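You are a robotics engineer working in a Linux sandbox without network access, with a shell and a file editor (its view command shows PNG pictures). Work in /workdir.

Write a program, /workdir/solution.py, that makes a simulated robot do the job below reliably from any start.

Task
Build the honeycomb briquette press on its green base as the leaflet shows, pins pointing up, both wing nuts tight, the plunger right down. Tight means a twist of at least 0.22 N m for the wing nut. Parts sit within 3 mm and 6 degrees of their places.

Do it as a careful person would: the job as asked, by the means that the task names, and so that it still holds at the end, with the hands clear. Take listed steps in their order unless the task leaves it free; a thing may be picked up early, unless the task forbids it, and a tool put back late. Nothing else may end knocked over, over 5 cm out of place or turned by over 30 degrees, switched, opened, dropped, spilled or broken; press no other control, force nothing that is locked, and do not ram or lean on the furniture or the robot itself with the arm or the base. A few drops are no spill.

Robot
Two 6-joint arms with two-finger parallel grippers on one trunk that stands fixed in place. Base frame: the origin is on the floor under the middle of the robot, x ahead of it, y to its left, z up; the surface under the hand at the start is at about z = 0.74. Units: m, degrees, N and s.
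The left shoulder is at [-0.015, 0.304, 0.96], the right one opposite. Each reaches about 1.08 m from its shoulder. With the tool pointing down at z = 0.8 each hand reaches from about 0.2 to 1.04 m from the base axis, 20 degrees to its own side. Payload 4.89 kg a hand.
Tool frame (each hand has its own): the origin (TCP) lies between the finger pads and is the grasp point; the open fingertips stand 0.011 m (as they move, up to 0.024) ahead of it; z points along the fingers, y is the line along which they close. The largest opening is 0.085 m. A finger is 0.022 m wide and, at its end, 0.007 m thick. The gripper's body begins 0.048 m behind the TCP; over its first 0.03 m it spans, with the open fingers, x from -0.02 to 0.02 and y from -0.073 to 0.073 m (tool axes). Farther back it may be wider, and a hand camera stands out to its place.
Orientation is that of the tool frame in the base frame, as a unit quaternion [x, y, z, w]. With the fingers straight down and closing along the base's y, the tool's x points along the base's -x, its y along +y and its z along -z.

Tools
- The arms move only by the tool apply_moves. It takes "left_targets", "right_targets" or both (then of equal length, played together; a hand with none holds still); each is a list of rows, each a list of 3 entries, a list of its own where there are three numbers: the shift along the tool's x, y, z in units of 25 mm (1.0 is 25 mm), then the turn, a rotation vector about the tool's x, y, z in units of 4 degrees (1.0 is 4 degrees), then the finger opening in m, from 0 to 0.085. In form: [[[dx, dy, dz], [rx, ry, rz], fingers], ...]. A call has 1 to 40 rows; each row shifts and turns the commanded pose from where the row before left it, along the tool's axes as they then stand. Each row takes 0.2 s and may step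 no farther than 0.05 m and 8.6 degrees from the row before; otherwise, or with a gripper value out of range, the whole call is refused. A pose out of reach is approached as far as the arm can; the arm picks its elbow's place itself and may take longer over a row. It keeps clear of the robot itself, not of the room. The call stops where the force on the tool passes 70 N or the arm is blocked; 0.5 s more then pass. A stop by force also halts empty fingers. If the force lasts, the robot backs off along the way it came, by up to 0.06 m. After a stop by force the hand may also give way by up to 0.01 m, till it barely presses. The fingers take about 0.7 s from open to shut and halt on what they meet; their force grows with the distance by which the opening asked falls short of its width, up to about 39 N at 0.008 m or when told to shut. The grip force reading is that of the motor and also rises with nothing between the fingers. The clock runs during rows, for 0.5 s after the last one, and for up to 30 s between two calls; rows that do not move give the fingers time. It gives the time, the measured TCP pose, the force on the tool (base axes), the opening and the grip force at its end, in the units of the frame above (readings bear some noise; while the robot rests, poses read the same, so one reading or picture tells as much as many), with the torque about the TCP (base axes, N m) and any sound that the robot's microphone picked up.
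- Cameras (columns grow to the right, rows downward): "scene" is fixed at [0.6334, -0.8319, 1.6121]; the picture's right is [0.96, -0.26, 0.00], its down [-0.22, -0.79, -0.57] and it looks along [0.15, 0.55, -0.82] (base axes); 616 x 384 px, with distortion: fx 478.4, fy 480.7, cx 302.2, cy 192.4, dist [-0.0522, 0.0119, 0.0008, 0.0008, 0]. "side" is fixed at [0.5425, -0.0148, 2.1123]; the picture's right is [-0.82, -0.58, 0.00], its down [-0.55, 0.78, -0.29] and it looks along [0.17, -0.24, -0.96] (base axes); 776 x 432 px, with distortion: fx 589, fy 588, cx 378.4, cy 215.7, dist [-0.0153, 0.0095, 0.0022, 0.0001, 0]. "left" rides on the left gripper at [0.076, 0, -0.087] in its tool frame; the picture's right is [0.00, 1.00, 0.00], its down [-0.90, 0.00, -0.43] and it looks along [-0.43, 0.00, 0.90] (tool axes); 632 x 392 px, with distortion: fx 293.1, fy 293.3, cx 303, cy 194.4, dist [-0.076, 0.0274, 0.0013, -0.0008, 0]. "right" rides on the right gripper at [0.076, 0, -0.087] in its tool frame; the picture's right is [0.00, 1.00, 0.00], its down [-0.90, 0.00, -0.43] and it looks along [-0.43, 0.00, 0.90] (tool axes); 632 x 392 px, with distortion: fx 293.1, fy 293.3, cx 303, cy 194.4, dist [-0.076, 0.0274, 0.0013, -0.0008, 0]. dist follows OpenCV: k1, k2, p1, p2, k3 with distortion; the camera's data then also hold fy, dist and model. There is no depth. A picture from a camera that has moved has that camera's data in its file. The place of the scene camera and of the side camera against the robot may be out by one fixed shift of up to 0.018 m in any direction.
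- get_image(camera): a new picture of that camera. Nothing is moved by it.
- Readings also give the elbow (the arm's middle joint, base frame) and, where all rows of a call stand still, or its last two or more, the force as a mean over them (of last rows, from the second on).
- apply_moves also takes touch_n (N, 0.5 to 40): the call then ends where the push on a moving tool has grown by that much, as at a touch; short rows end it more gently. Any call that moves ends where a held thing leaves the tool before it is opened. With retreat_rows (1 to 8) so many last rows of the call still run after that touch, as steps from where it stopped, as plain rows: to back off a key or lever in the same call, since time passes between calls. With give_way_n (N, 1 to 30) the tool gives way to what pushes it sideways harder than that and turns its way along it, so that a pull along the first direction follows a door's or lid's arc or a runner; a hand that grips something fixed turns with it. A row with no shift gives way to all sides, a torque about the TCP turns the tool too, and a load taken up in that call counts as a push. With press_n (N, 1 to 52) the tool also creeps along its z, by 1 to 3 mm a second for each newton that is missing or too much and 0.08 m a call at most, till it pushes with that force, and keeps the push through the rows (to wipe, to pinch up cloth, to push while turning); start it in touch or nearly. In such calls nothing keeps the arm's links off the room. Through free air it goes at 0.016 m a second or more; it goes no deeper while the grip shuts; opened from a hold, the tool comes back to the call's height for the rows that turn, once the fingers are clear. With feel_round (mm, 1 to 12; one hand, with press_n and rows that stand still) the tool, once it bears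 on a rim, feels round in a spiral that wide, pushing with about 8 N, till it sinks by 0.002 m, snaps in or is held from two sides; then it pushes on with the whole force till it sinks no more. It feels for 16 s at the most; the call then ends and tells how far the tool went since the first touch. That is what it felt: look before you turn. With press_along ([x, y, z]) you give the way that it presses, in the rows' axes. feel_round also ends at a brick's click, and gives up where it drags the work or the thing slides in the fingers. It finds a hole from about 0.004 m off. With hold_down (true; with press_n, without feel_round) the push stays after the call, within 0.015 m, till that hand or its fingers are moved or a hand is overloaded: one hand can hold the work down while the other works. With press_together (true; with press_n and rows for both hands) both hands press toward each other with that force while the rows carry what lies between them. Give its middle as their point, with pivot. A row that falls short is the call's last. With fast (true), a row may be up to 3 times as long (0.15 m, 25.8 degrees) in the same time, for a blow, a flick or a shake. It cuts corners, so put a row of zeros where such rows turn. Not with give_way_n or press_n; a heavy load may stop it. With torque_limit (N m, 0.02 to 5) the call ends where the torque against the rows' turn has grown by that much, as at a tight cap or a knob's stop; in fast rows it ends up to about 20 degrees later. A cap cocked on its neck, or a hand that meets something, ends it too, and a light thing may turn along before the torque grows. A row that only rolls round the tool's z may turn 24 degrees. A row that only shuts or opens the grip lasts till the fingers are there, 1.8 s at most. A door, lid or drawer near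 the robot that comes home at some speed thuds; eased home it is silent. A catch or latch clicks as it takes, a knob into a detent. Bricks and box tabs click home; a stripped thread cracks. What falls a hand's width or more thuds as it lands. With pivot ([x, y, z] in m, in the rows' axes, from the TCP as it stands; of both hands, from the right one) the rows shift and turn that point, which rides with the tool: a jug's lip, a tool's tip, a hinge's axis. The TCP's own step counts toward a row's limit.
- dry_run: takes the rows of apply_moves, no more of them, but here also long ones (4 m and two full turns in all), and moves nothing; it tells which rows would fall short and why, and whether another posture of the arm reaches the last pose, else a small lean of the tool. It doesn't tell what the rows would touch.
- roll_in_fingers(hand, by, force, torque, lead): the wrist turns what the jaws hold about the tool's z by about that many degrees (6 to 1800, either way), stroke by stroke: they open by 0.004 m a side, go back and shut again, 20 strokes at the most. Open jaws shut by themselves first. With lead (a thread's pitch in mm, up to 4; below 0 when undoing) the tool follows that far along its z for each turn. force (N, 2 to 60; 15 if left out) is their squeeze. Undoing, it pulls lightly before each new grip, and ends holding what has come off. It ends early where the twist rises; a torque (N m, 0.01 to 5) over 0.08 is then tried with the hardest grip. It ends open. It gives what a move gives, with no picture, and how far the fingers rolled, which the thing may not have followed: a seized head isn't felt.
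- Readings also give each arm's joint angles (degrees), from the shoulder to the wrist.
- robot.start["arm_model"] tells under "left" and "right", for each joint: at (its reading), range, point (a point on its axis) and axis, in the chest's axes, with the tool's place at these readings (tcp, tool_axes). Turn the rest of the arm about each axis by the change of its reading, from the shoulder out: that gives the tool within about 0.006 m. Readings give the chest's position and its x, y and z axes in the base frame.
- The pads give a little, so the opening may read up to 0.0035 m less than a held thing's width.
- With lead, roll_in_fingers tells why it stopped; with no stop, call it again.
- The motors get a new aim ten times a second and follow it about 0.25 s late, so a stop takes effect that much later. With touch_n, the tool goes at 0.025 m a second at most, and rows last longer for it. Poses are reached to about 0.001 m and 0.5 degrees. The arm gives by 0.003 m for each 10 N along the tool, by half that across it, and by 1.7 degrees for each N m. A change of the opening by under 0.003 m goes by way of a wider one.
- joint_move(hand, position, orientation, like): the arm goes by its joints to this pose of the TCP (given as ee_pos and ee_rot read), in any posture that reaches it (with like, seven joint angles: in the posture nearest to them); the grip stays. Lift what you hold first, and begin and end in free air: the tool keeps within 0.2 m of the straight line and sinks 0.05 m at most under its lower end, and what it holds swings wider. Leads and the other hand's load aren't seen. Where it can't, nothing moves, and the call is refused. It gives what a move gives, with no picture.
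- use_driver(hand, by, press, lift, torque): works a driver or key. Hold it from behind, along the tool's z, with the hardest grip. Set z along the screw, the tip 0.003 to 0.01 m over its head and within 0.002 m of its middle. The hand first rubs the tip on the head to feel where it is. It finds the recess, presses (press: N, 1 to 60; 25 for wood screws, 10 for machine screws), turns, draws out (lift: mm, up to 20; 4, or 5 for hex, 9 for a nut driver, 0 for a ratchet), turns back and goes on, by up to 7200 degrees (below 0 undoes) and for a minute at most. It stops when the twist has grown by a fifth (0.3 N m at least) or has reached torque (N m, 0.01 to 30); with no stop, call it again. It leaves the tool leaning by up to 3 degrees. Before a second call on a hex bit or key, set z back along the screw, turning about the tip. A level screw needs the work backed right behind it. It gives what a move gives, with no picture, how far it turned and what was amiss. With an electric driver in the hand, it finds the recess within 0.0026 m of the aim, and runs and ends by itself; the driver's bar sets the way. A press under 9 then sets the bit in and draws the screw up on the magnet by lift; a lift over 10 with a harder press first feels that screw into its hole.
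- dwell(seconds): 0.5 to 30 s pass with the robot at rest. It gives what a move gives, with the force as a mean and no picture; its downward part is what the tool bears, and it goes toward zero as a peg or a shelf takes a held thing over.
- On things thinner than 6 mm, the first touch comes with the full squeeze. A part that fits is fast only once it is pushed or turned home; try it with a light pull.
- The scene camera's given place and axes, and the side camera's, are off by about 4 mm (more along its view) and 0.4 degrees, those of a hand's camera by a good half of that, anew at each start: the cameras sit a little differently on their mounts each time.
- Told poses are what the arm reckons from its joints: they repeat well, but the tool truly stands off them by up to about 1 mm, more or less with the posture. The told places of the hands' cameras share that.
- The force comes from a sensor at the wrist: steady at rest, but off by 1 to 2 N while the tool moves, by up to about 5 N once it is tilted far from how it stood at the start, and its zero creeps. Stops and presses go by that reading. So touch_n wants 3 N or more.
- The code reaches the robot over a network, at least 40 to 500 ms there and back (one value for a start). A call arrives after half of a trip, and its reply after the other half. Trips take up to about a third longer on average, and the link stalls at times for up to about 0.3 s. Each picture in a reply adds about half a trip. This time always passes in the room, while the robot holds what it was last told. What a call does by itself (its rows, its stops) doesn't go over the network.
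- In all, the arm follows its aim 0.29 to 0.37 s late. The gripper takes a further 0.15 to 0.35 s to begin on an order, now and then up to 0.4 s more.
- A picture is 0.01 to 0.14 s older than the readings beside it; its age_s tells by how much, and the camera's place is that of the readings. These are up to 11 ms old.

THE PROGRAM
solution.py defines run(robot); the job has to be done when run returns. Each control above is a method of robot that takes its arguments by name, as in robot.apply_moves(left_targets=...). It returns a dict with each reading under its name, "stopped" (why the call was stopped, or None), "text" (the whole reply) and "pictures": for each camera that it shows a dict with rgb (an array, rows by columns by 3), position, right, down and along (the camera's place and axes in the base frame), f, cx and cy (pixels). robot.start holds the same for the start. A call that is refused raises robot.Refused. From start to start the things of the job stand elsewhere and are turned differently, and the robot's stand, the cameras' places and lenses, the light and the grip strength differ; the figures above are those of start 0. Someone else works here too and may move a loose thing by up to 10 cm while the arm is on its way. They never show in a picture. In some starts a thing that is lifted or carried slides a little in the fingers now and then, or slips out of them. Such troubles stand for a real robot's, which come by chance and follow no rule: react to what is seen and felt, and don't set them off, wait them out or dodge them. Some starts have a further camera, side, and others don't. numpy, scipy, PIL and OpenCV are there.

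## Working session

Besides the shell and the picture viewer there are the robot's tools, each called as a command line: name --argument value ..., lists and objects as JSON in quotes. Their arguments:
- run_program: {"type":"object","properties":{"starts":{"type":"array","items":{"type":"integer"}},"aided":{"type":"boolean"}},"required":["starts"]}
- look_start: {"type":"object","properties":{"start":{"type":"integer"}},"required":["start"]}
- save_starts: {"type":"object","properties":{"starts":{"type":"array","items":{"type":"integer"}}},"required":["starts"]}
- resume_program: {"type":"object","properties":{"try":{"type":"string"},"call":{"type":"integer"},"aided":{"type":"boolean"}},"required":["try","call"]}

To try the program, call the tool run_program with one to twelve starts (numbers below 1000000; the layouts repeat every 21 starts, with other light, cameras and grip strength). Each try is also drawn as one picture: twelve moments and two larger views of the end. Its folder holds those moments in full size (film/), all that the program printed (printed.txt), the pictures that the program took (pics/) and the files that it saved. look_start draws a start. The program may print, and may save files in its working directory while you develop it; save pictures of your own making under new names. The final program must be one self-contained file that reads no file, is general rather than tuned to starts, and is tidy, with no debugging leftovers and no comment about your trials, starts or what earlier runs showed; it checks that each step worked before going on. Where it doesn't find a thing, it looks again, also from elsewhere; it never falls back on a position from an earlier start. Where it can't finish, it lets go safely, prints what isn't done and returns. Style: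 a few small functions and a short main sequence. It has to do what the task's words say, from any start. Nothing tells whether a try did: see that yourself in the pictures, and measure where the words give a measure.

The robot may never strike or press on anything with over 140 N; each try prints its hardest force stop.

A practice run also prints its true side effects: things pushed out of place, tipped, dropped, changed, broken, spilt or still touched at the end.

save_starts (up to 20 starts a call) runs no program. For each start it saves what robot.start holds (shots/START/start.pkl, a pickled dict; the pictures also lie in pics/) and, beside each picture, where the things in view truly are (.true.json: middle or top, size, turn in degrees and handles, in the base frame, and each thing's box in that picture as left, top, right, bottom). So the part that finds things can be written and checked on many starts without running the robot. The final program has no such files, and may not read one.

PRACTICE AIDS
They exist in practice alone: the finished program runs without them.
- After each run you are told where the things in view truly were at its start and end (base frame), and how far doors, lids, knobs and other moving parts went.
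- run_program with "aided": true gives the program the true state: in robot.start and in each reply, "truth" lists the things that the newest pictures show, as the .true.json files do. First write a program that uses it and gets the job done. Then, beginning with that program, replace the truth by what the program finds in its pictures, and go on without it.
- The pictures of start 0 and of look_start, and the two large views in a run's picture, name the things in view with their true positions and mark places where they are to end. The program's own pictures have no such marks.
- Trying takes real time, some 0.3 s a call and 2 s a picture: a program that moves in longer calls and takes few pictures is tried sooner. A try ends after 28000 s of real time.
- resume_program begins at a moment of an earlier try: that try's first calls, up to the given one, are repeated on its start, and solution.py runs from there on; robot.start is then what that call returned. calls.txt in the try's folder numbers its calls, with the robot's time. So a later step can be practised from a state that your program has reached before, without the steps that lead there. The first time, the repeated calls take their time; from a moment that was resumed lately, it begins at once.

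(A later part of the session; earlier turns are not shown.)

```bash
cd /workdir && cat src/f_grip.py
```

```text
# ---------------------------------------------------------------- gripping and placing

@dataclass
class Way:
    """How a part is held and set down."""
    tips: np.ndarray            # where the fingertips go on the part
    width: float                # of the part between them
    opening: float              # on the way to it
    release: float              # on letting go
    entry: float = 0.006        # height over its seat from which it may meet something
    slack: float = 0.005        # a touch this near to its seat means that it is in
    turns: tuple = (0, 180)     # about the part's axis, for other grasps of the same kind
    play: tuple = (0.002, 0.001, 0.001, 1, 3, 1.5)  # how the part may shift and turn in the fingers
    slide: float = 0.012        # it is looked for this much lower in them too; small parts are left to the touch
    leeway: float = 0.0025      # by which the width may be off

    @cached_property
    def grasp(self):
        return self.tips @ pose(z=fingertip(self.width)) @ DOWN

    def around(self, place):
        return [place @ pose(yaw=turn) for turn in self.turns]


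def slanted(height, lean, bite):
    """Fingertips that lean from a part's axis and pass it by bite, with the camera on either side."""
    tips = pose(z=height, yaw=90) @ twist([0.011 * abs(np.cos(np.radians(lean))) - bite, 0, 0, 0, lean, 0])
    return [tips, tips @ pose(yaw=180)]


ROUND = range(0, 360, 15)
SPIRAL = polar(0.0006 * np.sqrt(np.arange(20)), 137.5 * np.arange(20))
NUT_PLAY = (0.002, 0.0003, 0.0003, 0, 1, 0)
BY_EAR = Way(pose(0.066, 0, 0.001), 0.032, 0.046, 0.042, entry=0.026)
BY_SHANK = Way(pose(z=0.061), 0.012, 0.026, 0.016, entry=0.02, slack=0.013, turns=ROUND,
               play=(0.0005, 0.0005, 0.0005, 0.5, 0.2, 0), slide=0)
BY_WALL = Way(pose(0, 0.0462, 0.05), 0.004, 0.02, 0.008, entry=0.066)
BY_WINGS = Way(pose(z=0.0165), 0.0045, 0.014, 0.009, entry=0.016, slack=0.013, play=NUT_PLAY, slide=0)
BY_RIM = Way(twist([0, 0.0515, 0.018, -28, 0, 0]), 0.005, 0.02, 0.012, entry=0.012, turns=ROUND)
BY_HANDLE = Way(pose(z=0.117, yaw=90), 0.022, 0.04, 0.036, entry=0.09)
SPARE_WAYS = {
    PIN.name: [Way(tips, 0.012, 0.024, 0.015, 0.012, 0.012, ROUND, play=())
               for lean, height in [(45, 0.052), (45, 0.068), (60, 0.068), (120, 0.018), (135, 0.018),
                                    *product([90], np.linspace(0.008, 0.07, 5))]
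               for tips in slanted(height, lean, 0.005)]
    + [replace(BY_SHANK, tips=pose(z=0.068), opening=0.02)],
    NUT.name: [BY_WINGS, Way(pose(0.021, 0, 0.016), 0.004, 0.009, 0.012, play=NUT_PLAY, slide=0),
               Way(pose(0, -0.007, 0.0155, -90), 0.037, 0.045, 0.045)]}


def best_grasp(bench, thing, place, ways):
    """Of all these grasps on the thing at place, the easiest: its margin, its way and the place turned for it."""
    def ease(way, turned):
        tool = turned @ way.grasp
        score = bench.ease(tool, way.opening, points)
        balks = sum(apart(tool, balk) < 0.03 and tool[:3, 0] @ balk[:3, 0] > 0.8 for balk in thing.balks)
        return score - 0.006 * (balks + (score > -1 and hidden(tool, points)))
    points = bench.points(thing)
    _, way, place = best_of((ease(way, turned), way, turned) for way in ways for turned in way.around(place))
    return bench.margin(place @ way.grasp, way.opening, points), way, place


def take(bench, thing, way):
    """Looks at the thing from close by, goes to it by touch and grips it. If it cannot be made out from there,
    the hand goes on only when a new survey has shown it in the same place."""
    hand, part = bench.hand, thing.part
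    thing.place = best_grasp(bench, thing, thing.place, [way])[2]
    log('take', part.name, untwist(thing.place), 'margin %.4f' % bench.margin(thing.place @ way.grasp, way.opening, bench.points(thing)), 'lean %.0f' % lean_of(thing.place @ way.grasp), 'way', untwist(way.tips))
    hand.opening, near = way.opening, thing.place @ way.grasp @ pose(z=-APPROACH)
    hand.travel(raised(near, 0.012))
    hand.settle(near)
    if not thing.fallen:
        views = [hand.look()]
        place = (fit(views, part, thing.place, IN_ITS_HOLE) if part is PIN
                 else fit(views, part, search(views, part, thing.place, 0.003, 3)))
        log('relook', part.name, agreement(views, part, place), mm(inverse(thing.place) @ place))
        if agreement(views, part, place)[0] > 0.15:
            thing.place = place
        elif not thing.failures([thing.place])[0]:
            raise Trouble("it is no longer there")
    goal = thing.place @ way.grasp
    if not hand.move(goal, step=0.004, touch_n=8) and np.linalg.norm((goal - hand.tool)[:3, 3]) > 0.004:
        thing.balks.append(goal)
        raise Trouble("the hand met something")
    hand.fingers(0)
    if abs(hand.width - way.width) > way.leeway:
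        raise Trouble("the fingers did not close on it properly")
    grip = inverse(hand.tool) @ thing.place
    hand.held, thing.grip = hand.width, pose(y=-(grip @ way.tips)[1, 3]) @ grip     # the fingers centre it


def measure_grip(hand, thing, way):
    """Sees how the thing sits in the fingers now: it may have slid."""
    views, part, rng = [hand.look()], replace(thing.part, sunk=0), np.random.default_rng(0)
    guesses = [hand.tool] + [raised(hand.tool @ twist(rng.normal(0, way.play)), -slide)
                             for slide in np.arange(0, way.slide, 0.0002)]
    places = [fit(views, part, guess @ thing.grip, way.play, hand.tool, reaches=(6, 4, 2.5, 1.5, 1.5))
              for guess in guesses]
    scores = np.array([agreement(views, part, place)[0] for place in places]) - 0.04 * (np.arange(len(places)) > 0)
    log('in hand', part.name, np.round([scores[0], scores.max()], 2), mm(inverse(hand.tool) @ places[np.argmax(scores)] @ inverse(thing.grip)), 'w', hand.width, 'grip', untwist(thing.grip).round(5).tolist())
    thing.grip = inverse(hand.tool) @ places[scores.argmax()]


def lower(hand, thing, way, seat):
    """Lowers the held thing by touch; tells whether it went in. Where it bears on a rim, it is lifted a little
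    and tried further round a spiral, as rubbing it along would twist it in the fingers."""
    goal = seat @ inverse(thing.grip)
    all(hand.move(raised(goal, way.entry + gap), step=0.002, touch_n=6) for gap in (0.012, 0.008))
    for shift in [*SPIRAL, *SPIRAL]:
        spot, left = pose(*shift) @ goal, (hand.aim - goal)[2, 3]
        hand.move(raised(hand.aim, 0.002), raised(spot, left + 0.002), raised(spot, -0.008),
                  step=max(left / 50, 0.001), touch_n=6)
        log('lowered', mm(inverse(seat) @ hand.tool @ thing.grip), hand.force, hand.torque)
        if (hand.tool @ thing.grip)[2, 3] - seat[2, 3] < way.slack:
            return True
    return False


def set_down(bench, thing, way, seats):
    """Carries the held thing to the easiest of the seats and lowers it there."""
    hand = bench.hand
    seat = bench.easiest(thing, seats, inverse(thing.grip), way.release)
    log('easiest', thing.part.name, untwist(seat), 'margin %.4f' % bench.margin(seat @ inverse(thing.grip), way.release, bench.points(thing)))
    hand.rise(0.015, step=0.005)
    for _ in range(3):
        hand.go(*bench.route(thing, raised(seat, way.entry + 0.016) @ inverse(thing.grip)))
        if way.play:
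            measure_grip(hand, thing, way)
        if lower(hand, thing, way, seat):
            thing.place, thing.grip = seat, None
            return
    raise Trouble("it does not go in")


def let_go(hand, way):
    hand.fingers(way.release)
    hand.move(hand.aim @ pose(z=-0.05), step=0.01)


def check(hand, thing):
    """Sees whether the thing stands where it was put, by its upper part."""
    views, part = [hand.look()], replace(thing.part, sunk=max(thing.part.surface[:, 2].max() - 0.05, -1e-3))
    place = fit(views, part, thing.place, ANY_WAY)
    log('placed', part.name, agreement(views, part, place), mm(inverse(thing.place) @ place))
    shift = np.linalg.norm(apply(place, part.middle) - apply(thing.place, part.middle))
    thing.lost = agreement(views, part, place)[0] < 0.2 or shift > 0.004


def back_off(bench, thing, way):
    """Puts back what is still held, or at least sets it on something, and takes the hand away."""
    hand = bench.hand
    with suppress(Trouble):
        if thing.grip is not None and hand.held:
            set_down(bench, thing, way, [thing.place])
    with suppress(Trouble):
        if thing.grip is not None and hand.held:
            hand.rise(-0.15, step=0.004, touch_n=6)
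    if thing.grip is None:
        thing.give_up_place()
    else:
        thing.place, thing.grip, thing.lost = hand.tool @ thing.grip, None, True
        log('LOST', thing.part.name, untwist(thing.place))
        hand.clear = max(hand.clear, apply(thing.place, thing.part.surface)[:, 2].max())
    let_go(hand, way)


def bring(bench, thing, way, seats, finish=None):
    """One attempt to bring the thing to one of the seats."""
    there = finish and apart(thing.place, seats[0]) < 0.004
    if there:
        thing.place = max(way.around(thing.place), key=lambda place: place[:3, 0] @ seats[0][:3, 0])
    try:
        take(bench, thing, replace(way, turns=(0,)) if there else way)
        if not there:
            set_down(bench, thing, way, seats)
        thing.grip = None
        if finish:
            finish(bench, thing, seats[0])
    except Trouble as trouble:
        log('TROUBLE', thing.part.name, trouble)
        print(f"{thing.part.name}: {trouble}")
        back_off(bench, thing, way)
        return False
    let_go(bench.hand, way)
    check(bench.hand, thing)
    return not thing.lost


# ---------------------------------------------------------------- what has fallen or is hemmed in

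def standing_ways(thing):
    """Grasps to stand the thing up with. A fallen nut need only come so near upright that it drops onto its foot."""
    if thing.part is NUT and thing.fallen:
        tilt = tilt_of(thing.place)
        tips = slanted(0.012, min(tilt, 92), np.interp(tilt, (95, 118), (0.007, 0.002)))[0]
        return [Way(tips, 0.0365, 0.048, 0.05, 0.012, 0.012, play=(), leeway=0.025)]
    return [way for way in SPARE_WAYS[thing.part.name] if lean_of(way.grasp) < 62]


def tipped(way, angle):
    """The held part's stance when it is tipped by this angle so that the hand leans less."""
    return min((twist([0, 0, 0, sign * angle, 0, 0]) for sign in (1, -1)), key=lambda at: lean_of(at @ way.grasp))


def free_seat(bench, thing, way, stance, next_ways):
    """The nearest place on the table where the thing can be set down in this stance, and then be gripped
    again in one of the next ways, even with the barrel on the base."""
    def room_at(seat):
        least = min(0.006, gaps.query(apply(seat, body)[:, :2])[0].min() - 0.008)
        for ways in ([replace(way, turns=(0,))], next_ways):
            if least > best[0]:
                least = min(least, max(bench.margin(place @ way.grasp, way.opening, points)
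                                       for way in ways for place in way.around(seat)))
        return least
    body, best = thing.part.surface, (-1, None)
    points = np.vstack([bench.points(thing), apply(raised(bench.base, 0.006), BARREL.solid)])
    gaps = cKDTree(points[:, :2])
    stance = pose(*-apply(stance, body)[:, :2].mean(0), -apply(stance, body)[:, 2].min()) @ stance
    spots = [bench.table @ pose(*spot) for spot in square_grid(0.16, 0.02).reshape(-1, 2) if np.hypot(*spot) < 0.165]
    for spot, yaw in product(sorted(spots, key=lambda spot: apart(spot, thing.place)), ROUND[::2]):
        seat = spot @ pose(yaw=yaw) @ stance
        best = best_of([best, (room_at(seat), seat)])
        if best[0] >= 0.006:
            break
    log('free seat', best[0], untwist(best[1]))
    if best[0] < -0.002:
        raise Trouble("there is no room to set it down")
    return best[1]


def look_down(bench, end):
    """A picture from right above the end of a lying pin, as near as there is room."""
    points = bench.points(None)
    for height, turn in product(np.arange(0.04, 0.2, 0.015), (0, -90, 90)):
        tool = within_reach(pose(*end[:3, 3], heading(end[:3, 2]) + turn) @ pose(0.066, 0, height) @ DOWN)
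        if bench.margin(tool, 0.06, points) > -1e-4 and room(tool, 0.06, points) > 0.008:
            break
    bench.hand.opening = 0.06
    bench.hand.travel(tool)
    return bench.hand.look()


def sight_pin(bench, pin):
    """Looks down on both ends of a lying pin to correct its pose; tells whether it is plain which is the tip."""
    scores, lead = [], 0
    for end in (END_FOR_END, np.eye(4)):
        score, place, better = match_pin(look_down(bench, pin.place @ end), pin.place, 6)
        log('sight %.2f %+.3f' % (score, better), mm(inverse(pin.place) @ place))
        scores, lead = scores + [score], lead + better
        if score > 0.25:
            pin.place = place
    if max(scores) < 0.13:
        pin.give_up_place()
    if lead < 0:
        pin.place = pin.place @ END_FOR_END
    return abs(lead) > 0.05 and min(scores) > 0.25


def shove(bench, thing):
    """Pushes a thing that no grasp fits toward the open with shut fingers."""
    hand, points, body = bench.hand, bench.points(thing), apply(thing.place, thing.part.surface)
    foot = body[:, 2].min()
    gaps = cKDTree(points[points[:, 2] > foot + 0.004, :2])
    options = []
    for bearing in heading(thing.place[:3, 2]) + np.array(ROUND):
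        frame = pose(*body[:, :2].mean(0), foot + 0.002 + fingertip(0), bearing)
        rear = apply(inverse(frame), body)[:, 0].min()
        ahead = [gaps.query((body + step * frame[:3, 0])[:, :2])[0] for step in (0.015, 0.03, 0.05)]
        gain = ahead[-1].clip(0, 0.02).mean() - max(apart(frame @ pose(0.03), bench.base) - 0.15, 0) / 3
        for side, yaw in product((-0.007, 0, 0.007), (-90, 90)):
            path = [frame @ pose(rear + step, side, 0, yaw) @ DOWN for step in (-0.02, 0, 0.02, 0.042)]
            margin = min([bench.margin(tool, 0, points) for tool in path] + [np.min(ahead)])
            options.append((10 * min(margin, 0.001) + gain - abs(side) / 10, margin, path))
    _, margin, path = best_of(options)
    log('shove', thing.part.name, margin, untwist(path[0]), untwist(path[-1]))
    thing.give_up_place()
    if margin < -0.005:
        return
    hand.opening = 0
    hand.travel(raised(path[0], 0.03))
    if hand.move(path[0], step=0.004, touch_n=6):
        hand.move(path[-1], step=0.004, touch_n=6)
    hand.go(raised(hand.aim, 0.05))


def rough_ways(thing):
    """Grasps from above on whatever of the thing comes between the fingers."""
    body, middle = apply(thing.place, thing.part.surface), apply(thing.place, thing.part.middle)
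    for yaw, side, depth in product(ROUND, (-0.007, 0, 0.007), (0.004, 0.007)):
        tips = pose(*middle, yaw) @ pose(side, 0, -depth)
        x, y, _ = apply(inverse(tips), body).T
        low, high = np.percentile(y[abs(x) < 0.013], (0, 100))
        yield Way(inverse(thing.place) @ tips @ pose(0, (low + high) / 2), high - low, high - low + 0.006,
                  high - low + 0.01, entry=0.012, slack=0.02, turns=(0,), play=(), leeway=high - low - 0.002)


def fitting_way(bench, thing, ways):
    """The easiest of the ways, if there is room for it."""
    margin, way, _ = best_grasp(bench, thing, thing.place, ways)
    log('fitting', thing.part.name, '%.4f %.4f' % (margin, way.width))
    if margin < -0.0015:
        raise Trouble("there is no room for the hand")
    return way


def stand_up(bench, thing):
    """Stands the thing where its usual grasp fits."""
    way, lying = fitting_way(bench, thing, standing_ways(thing)), thing.fallen
    short = max(lean_of(way.grasp) - 52, 0) * (thing.part is NUT)
    next_way = BY_SHANK if thing.part is PIN else way if lying else BY_WINGS
    if bring(bench, thing, way, [free_seat(bench, thing, way, tipped(way, short), [next_way])]):
        if thing.doubtful and match_pin(bench.hand.look(), thing.place)[2] < -0.01:
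            thing.place = thing.place @ END_FOR_END
        thing.lost = lying and thing.part is NUT


def lay_out(bench, thing):
    """Lays the thing in the open, where it can be stood up."""
    way = fitting_way(bench, thing, SPARE_WAYS[PIN.name] if thing.part is PIN else rough_ways(thing))
    stance = tipped(way, 90) if thing.part is PIN else thing.place
    next_ways = [replace(standing, turns=(0, 180)) for standing in standing_ways(thing)]
    bring(bench, thing, way, [free_seat(bench, thing, way, stance, next_ways)])
    thing.lost |= thing.part is NUT


def fetch_out(bench, thing):
    """One step toward having a pin or nut stand free: the first remedy for which there is room,
    and a rougher one where the finer ones have failed."""
    thing.doubtful = thing.part is PIN and 50 < tilt_of(thing.place) < 130 and not sight_pin(bench, thing)
    if thing.lost:
        return
    if thing.fallen:
        thing.place = thing.place @ pose(yaw=heading(thing.place[2]) + 90)     # so that the fingers close level
    for remedy in (stand_up, lay_out, shove)[max(thing.failures([thing.place])[0] % 4 - 1, 0):]:
        with suppress(Trouble):
            return remedy(bench, thing)


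# ---------------------------------------------------------------- fitting a part

def seated(thing, seats):
    offs = [inverse(seat) @ thing.place for seat in seats]
    return any(np.linalg.norm(off[:3, 3]) < 0.003 and tilt_of(off) < 6
               and (not thing.part.period or abs(wrap(yaw_of(off), thing.part.period)) < 6) for off in offs)


def install(bench, thing, way, seats, finish=None, others=()):
    """Brings the thing to one of the seats, starting over where that goes wrong. It may stay in one of the others."""
    for _ in range(30):
        bench.locate(thing, [seats[0], *others])
        if seated(thing, [*seats, *others]) and not finish:
            return
        there = apart(thing.place, seats[0]) < 0.004
        hemmed_in = best_grasp(bench, thing, thing.place, [way])[0] < -0.002 or thing.failures([thing.place])[0] > 1
        if (thing.fallen or hemmed_in and not there) and thing.part.name in SPARE_WAYS:
            with suppress(Trouble):
                fetch_out(bench, thing)
        elif thing.fallen:
            raise Trouble(f"the {thing.part.name} has fallen over")
        elif bring(bench, thing, way, seats, finish):
            return
    raise Trouble(f"the {thing.part.name} could not be set in place")


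def press_down(bench, thing, spot):
    """Presses on a spot of a part with shut fingers, stirring if it hangs; tells whether it is right down."""
    hand, points = bench.hand, bench.points(thing)
    goal = max((spot @ pose(z=fingertip(0), yaw=yaw) @ DOWN for yaw in (-90, 90)),
               key=lambda tool: bench.ease(tool, 0, points))
    hand.opening = 0
    hand.travel(raised(goal, 0.014))
    hand.move(raised(goal, -0.004), step=0.001, touch_n=5)
    for radius in (0.001, 0.002, 0.003, 0):
        height = (hand.tool - goal)[2, 3]
        log('press', thing.part.name, '%.1f' % (1e3 * height), hand.force)
        if height < 0.0012 or not radius:
            break
        hand.follow([hand.aim @ pose(*polar(radius, angle)) for angle in range(0, 720, 45)] + [hand.aim], press_n=8)
    hand.go(raised(goal, 0.03))
    return abs(height) < 0.0018


def install_flush(bench, thing, way, height, spot):
    """Sets a part on the base at this height and makes sure by touch that it is down at both ends."""
    seats = way.around(raised(bench.base, height))
    for _ in range(4):
        install(bench, thing, way, seats)
        if all([press_down(bench, thing, seat @ spot) for seat in seats]):
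            return
        bring(bench, thing, way, seats)
    raise Trouble(f"the {thing.part.name} does not go right down")
```

```bash
cd /workdir && cat src/g_job.py dev_tail.py; for d in runs/029*; do echo == $d; grep -E "^lowered" $d/log.txt | cut -c1-110 | awk '{print $1,$2,$3}' | sort | uniq -c; cat $d/printed.txt | tail -5; done
```

```text
# ---------------------------------------------------------------- the wing nuts

PITCH = 0.00125
TIGHT = 0.45                    # N m, as read while turning
NUT_SEAT = 0.011                # on the barrel's ear, over the base


def half_turn(hand, axis):
    """Turns the nut on, to half a turn past axis; tells whether it came tight on the way."""
    idle, start = hand.torque[2], yaw_of(inverse(axis) @ hand.aim)
    helix = [axis @ pose(z=PITCH * angle / 360, yaw=angle) for angle in np.linspace(start, 180, 14)[1:]]
    if hand.follow(helix, loaded=True, torque_limit=0.25) and hand.torque[2] - idle < 0.2:
        return False
    for _ in range(12):
        hand.follow([hand.aim @ pose(yaw=turn) for turn in (1.5, 3)], loaded=True)
        if hand.torque[2] - idle > TIGHT:
            return True
    raise Trouble("the nut neither runs freely nor comes tight")


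def regrip(hand, axis):
    """Opens, rises over the wings, turns back and grips the nut again."""
    hand.opening, hand.held = BY_WINGS.release, 0.0
    up = raised(axis, 0.013)
    back = [up @ pose(yaw=angle) for angle in [180, *range(180, -1, -20), 0]]
    hand.follow([hand.aim] * 4 + back + [raised(axis, 0.006), axis])
    hand.fingers(0)
    if abs(hand.width - BY_WINGS.width) > 0.002 or hand.tool[2, 3] - axis[2, 3] > 0.003:
        raise Trouble("the fingers missed the wings")


def screw_down(bench, nut, seat):
    """Screws the held nut down its stud till it is tight. The fingertips stay above the stud."""
    hand, home = bench.hand, seat @ BY_WINGS.grasp
    axis = pose(*(hand.aim - home)[:3, 3]) @ home
    for _ in range(24):
        start = hand.tool
        if half_turn(hand, axis):
            log('tight', _, 'dz %.1f' % (1e3 * (hand.tool - home)[2, 3]))
            nut.place = pose(*seat[:3, 3], heading(-hand.tool[:3, 0]))
            if (hand.tool - home)[2, 3] > 0.003:
                raise Trouble("the nut binds before it is down")
            return
        if inverse(axis)[0] @ start[:, 0] > 0.9:
            axis[:2, 3] = (start[:2, 3] + hand.tool[:2, 3]) / 2
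        axis[2, 3] = max(axis[2, 3] - 0.7 * PITCH, home[2, 3] + 0.0008)
        regrip(hand, axis)
    raise Trouble("the nut does not come tight")


def stud_seat(bench, side):
    """A nut's seat, turned so that the wrist has half a turn ahead of it."""
    spot = apply(bench.base, [side * STUD, 0, NUT_SEAT])
    return pose(*spot, heading(spot - SHOULDER) + 40)


# ---------------------------------------------------------------- the job

def room_for(way, place, points):
    """The gap that the best of these grasps leaves to the points."""
    return max(room(turned @ way.grasp, way.opening, points) for turned in way.around(place))


def clear_nuts(bench):
    """Moves a nut outward if the base, or later the barrel, would keep the hand from it."""
    press = apply(bench.base, np.vstack([BASE.solid, BARREL.solid + [0, 0, 0.006]]))
    for nut in bench.nuts:
        for _ in range(6):
            bench.locate(nut)
            if room_for(BY_WINGS, pose(*nut.place[:2, 3], bench.table[2, 3], yaw_of(nut.place)), press) > 0.004:
                break
            with suppress(Trouble):
                fetch_out(bench, nut)


def clear_plunger(bench, spot):
    """Moves the plunger to spot if the hand would meet it at the nuts."""
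    bench.locate(bench.plunger)
    points = apply(bench.plunger.place, PLUNGER.solid)
    places = [stud_seat(bench, side) @ pose(yaw=yaw) for side in (-1, 1) for yaw in ROUND]
    gap = min([room(place @ BY_WINGS.grasp, BY_WINGS.opening, points) for place in places]
              + [room_for(BY_WINGS, nut.place, points) for nut in bench.nuts])
    log('plunger gap', gap)
    if gap < 0.008:
        bearing = heading(spot[:3, 3] - bench.base[:3, 3])
        install(bench, bench.plunger, BY_HANDLE, BY_HANDLE.around(pose(*spot[:3, 3], bearing)))


def pin_seats(bench):
    """For each hole, from the far side toward the rack, the seats at which the camera has a free view."""
    rack = pose(*np.mean([pin.place[:3, 3] for pin in bench.pins], axis=0))
    holes = sorted((bench.base @ pose(*hole[:2], -0.014) for hole in HOLES), key=lambda hole: -apart(hole, rack))
    return [sorted((hole @ pose(yaw=yaw) for yaw in ROUND[::4]), key=lambda seat: apart(seat @ pose(-0.08), rack))[:2]
            for hole in holes]


def fit_plate(bench):
    clear_nuts(bench)
    install_flush(bench, bench.plate, BY_EAR, 0, pose(0.064, 0, 0.006))


def fit_pins(bench):
    bench.review()
    holes = pin_seats(bench)
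    for _ in range(3):
        for pin in sorted(bench.pins, key=lambda pin: apart(pin.place, bench.base)):
            empty = [seats for seats in holes if not any(seated(other, seats) for other in bench.pins)]
            if not any(seated(pin, seats) for seats in holes):
                install(bench, pin, BY_SHANK, empty[0], others=[seats[0] for seats in empty[1:]])
        bench.review()
        if all(any(seated(pin, seats) for pin in bench.pins) for seats in holes):
            return
    raise Trouble("the pins do not stay in their holes")


def fit_barrel(bench):
    vacated = bench.barrel.place
    install_flush(bench, bench.barrel, BY_WALL, 0.006, pose(0.0465, 0, 0.07))
    clear_plunger(bench, vacated)


def fit_nuts(bench):
    for nut, side in zip(sorted(bench.nuts, key=lambda nut: apart(nut.place, stud_seat(bench, 1))), (1, -1)):
        install(bench, nut, BY_WINGS, [stud_seat(bench, side)], screw_down)


def fit_collar(bench):
    install(bench, bench.collar, BY_RIM, BY_RIM.around(raised(bench.base, 0.066)))


def fit_plunger(bench):
    install_flush(bench, bench.plunger, BY_HANDLE, 0.006, pose(0, 0.02, 0.143))


def park_left_hand(robot):
    """Draws the idle hand up and back, out of the right arm's way."""
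    step = Rotation.from_quat(robot.start["left_ee_rot"]).inv().apply([-0.4, 0.4, 1])
    robot.apply_moves(left_targets=[[list(step), [0, 0, 0], 0.085]] * 8, touch_n=15)


def run(robot):
    steps = {"lifting plate": fit_plate, "pins": fit_pins, "barrel": fit_barrel,
             "wing nuts": fit_nuts, "collar": fit_collar, "plunger": fit_plunger}
    hand = Hand(robot)
    try:
        park_left_hand(robot)
        bench = Bench(hand)
        for name in list(steps):
            steps[name](bench)
            del steps[name]
    except (Trouble, robot.Refused) as trouble:
        log('GIVE UP', trouble)
        print(f"Stopped: {trouble}. Not fitted: {', '.join(steps)}.")
    hand.rise(0.1)


# ---- development wrapper
import pickle, traceback, os
np.set_printoptions(precision=4, suppress=True, linewidth=200)
_LOG = []
def log(*a):
    _LOG.append(' '.join(str(x) for x in a))
def mm(T):
    d = untwist(T); return '[%.1f %.1f %.1f | %.1f %.1f %.1f]' % (*(d[:3] * 1e3), *d[3:])
class _Spy:
    def __init__(s, r): s.Refused = r.Refused; s.r = r; s.start = r.start; s.n = 0; s.last = r.start
    def __getattr__(s, name):
        f = getattr(s.r, name)
        def g(**k):
            s.n += 1
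            out = f(**k)
            if name == 'get_image':
                pic = out['pictures'][k['camera']]; L = s.last
                pickle.dump(dict(pic=pic, p=L['right_ee_pos'], q=L['right_ee_rot'], w=L['right_gripper_width'], mount=_H[0].mount if _H else None), open('p%03d.pkl' % s.n, 'wb'))
                log('  #%d picture' % s.n)
            elif name == 'dry_run': log('  #%d dry' % s.n, out['text'][:200])
            else:
                s.last = out
                o = {a: b for a, b in k.items() if a != 'right_targets'}
                extra = [l for l in out['text'].split('\n') if not l.startswith(('left', 'right', 'chest', 'time'))]
                log('  #%d' % s.n, name[:5], len(k.get('right_targets', [])), o or '', 't%.1f' % out['time'], out['right_ee_pos'], 'F', out['right_force'], 'T', out['right_ft_torque'], 'w', out['right_gripper_width'], out['right_gripper_force'], 'q6', out['right_joint angles'][-1], ' '.join(extra).replace('the force on the tool changed by as much as was asked; the commanded pose now lies on the row\'s line, as far along as the tool got', 'TOUCH')[:400])
            return out
        return g
_H = []
_init = Hand.__init__
def _init2(self, robot): _init(self, robot); _H.append(self)
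Hand.__init__ = _init2
_run = run
def run(robot):
    try: _run(_Spy(robot))
    except Exception:
        log(traceback.format_exc()); print(traceback.format_exc()[-600:])
    finally: open('log.txt', 'w').write('\n'.join(_LOG) + '\n')
== runs/029_start33
      1 lowered [-0.0 -0.6
      1 lowered [-0.1 -0.6
      1 lowered [-0.1 -0.7
      1 lowered [-0.1 1.7
      1 lowered [-0.4 -1.0
      1 lowered [-0.4 0.8
      1 lowered [-0.5 -0.1
      1 lowered [-0.6 -0.6
      1 lowered [-0.8 -0.6
      1 lowered [-1.2 1.0
      1 lowered [-1.5 -0.0
      1 lowered [-1.7 0.1
      1 lowered [-1.7 1.3
      1 lowered [-2.4 0.5
      1 lowered [0.1 -0.5
      1 lowered [0.1 -0.6
      1 lowered [0.2 -0.6
      1 lowered [0.2 0.6
      1 lowered [0.4 0.9
      1 lowered [0.5 -0.2
      1 lowered [0.5 -0.8
      1 lowered [0.5 0.1
      1 lowered [0.5 0.3
      1 lowered [0.6 -0.9
      1 lowered [0.6 0.2
      1 lowered [0.7 -0.3
      1 lowered [0.7 -0.4
      2 lowered [0.7 0.1
      1 lowered [0.8 -0.3
      1 lowered [1.2 -0.3
      1 lowered [1.2 0.3
      1 lowered [1.3 -0.0
      1 lowered [1.6 -0.3
      1 lowered [1.6 0.8
== runs/029_start35
      1 lowered [-0.1 -0.3
      1 lowered [-0.1 0.4
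      1 lowered [-0.5 0.3
      1 lowered [0.0 -0.1
      1 lowered [0.0 -0.3
      1 lowered [0.0 0.1
      1 lowered [0.0 0.4
      1 lowered [0.0 0.6
      1 lowered [0.1 -0.5
      1 lowered [0.1 0.3
      1 lowered [0.3 -0.4
      1 lowered [0.3 0.4
      1 lowered [0.5 -0.5
      1 lowered [0.5 0.4
== runs/029_start37
      1 lowered [-0.0 -0.6
      1 lowered [-0.0 0.2
      1 lowered [-1.0 1.0
      1 lowered [-1.2 0.9
      1 lowered [0.1 -1.2
      1 lowered [0.1 0.1
      1 lowered [0.1 0.2
      1 lowered [0.2 -0.2
      1 lowered [0.2 -0.4
      1 lowered [0.2 0.1
      1 lowered [0.2 0.3
      1 lowered [0.3 -0.6
      1 lowered [0.3 0.2
      1 lowered [0.3 0.7
      1 lowered [0.5 0.1
      1 lowered [0.7 0.7
      1 lowered [0.8 -1.0
      1 lowered [1.3 -0.8
      1 lowered [1.5 -0.2
== runs/029_start38
      1 lowered [-0.1 0.2
      1 lowered [-0.1 0.3
      1 lowered [-0.1 0.4
      1 lowered [-0.5 -0.2
      1 lowered [-0.5 -0.4
      1 lowered [-0.7 -1.0
      1 lowered [0.0 -0.7
      1 lowered [0.1 -0.1
      1 lowered [0.1 -0.3
      2 lowered [0.3 0.0
      1 lowered [0.4 0.5
      1 lowered [0.5 0.3
      1 lowered [0.6 -0.3
      1 lowered [0.6 0.2
      1 lowered [0.9 -0.2
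```

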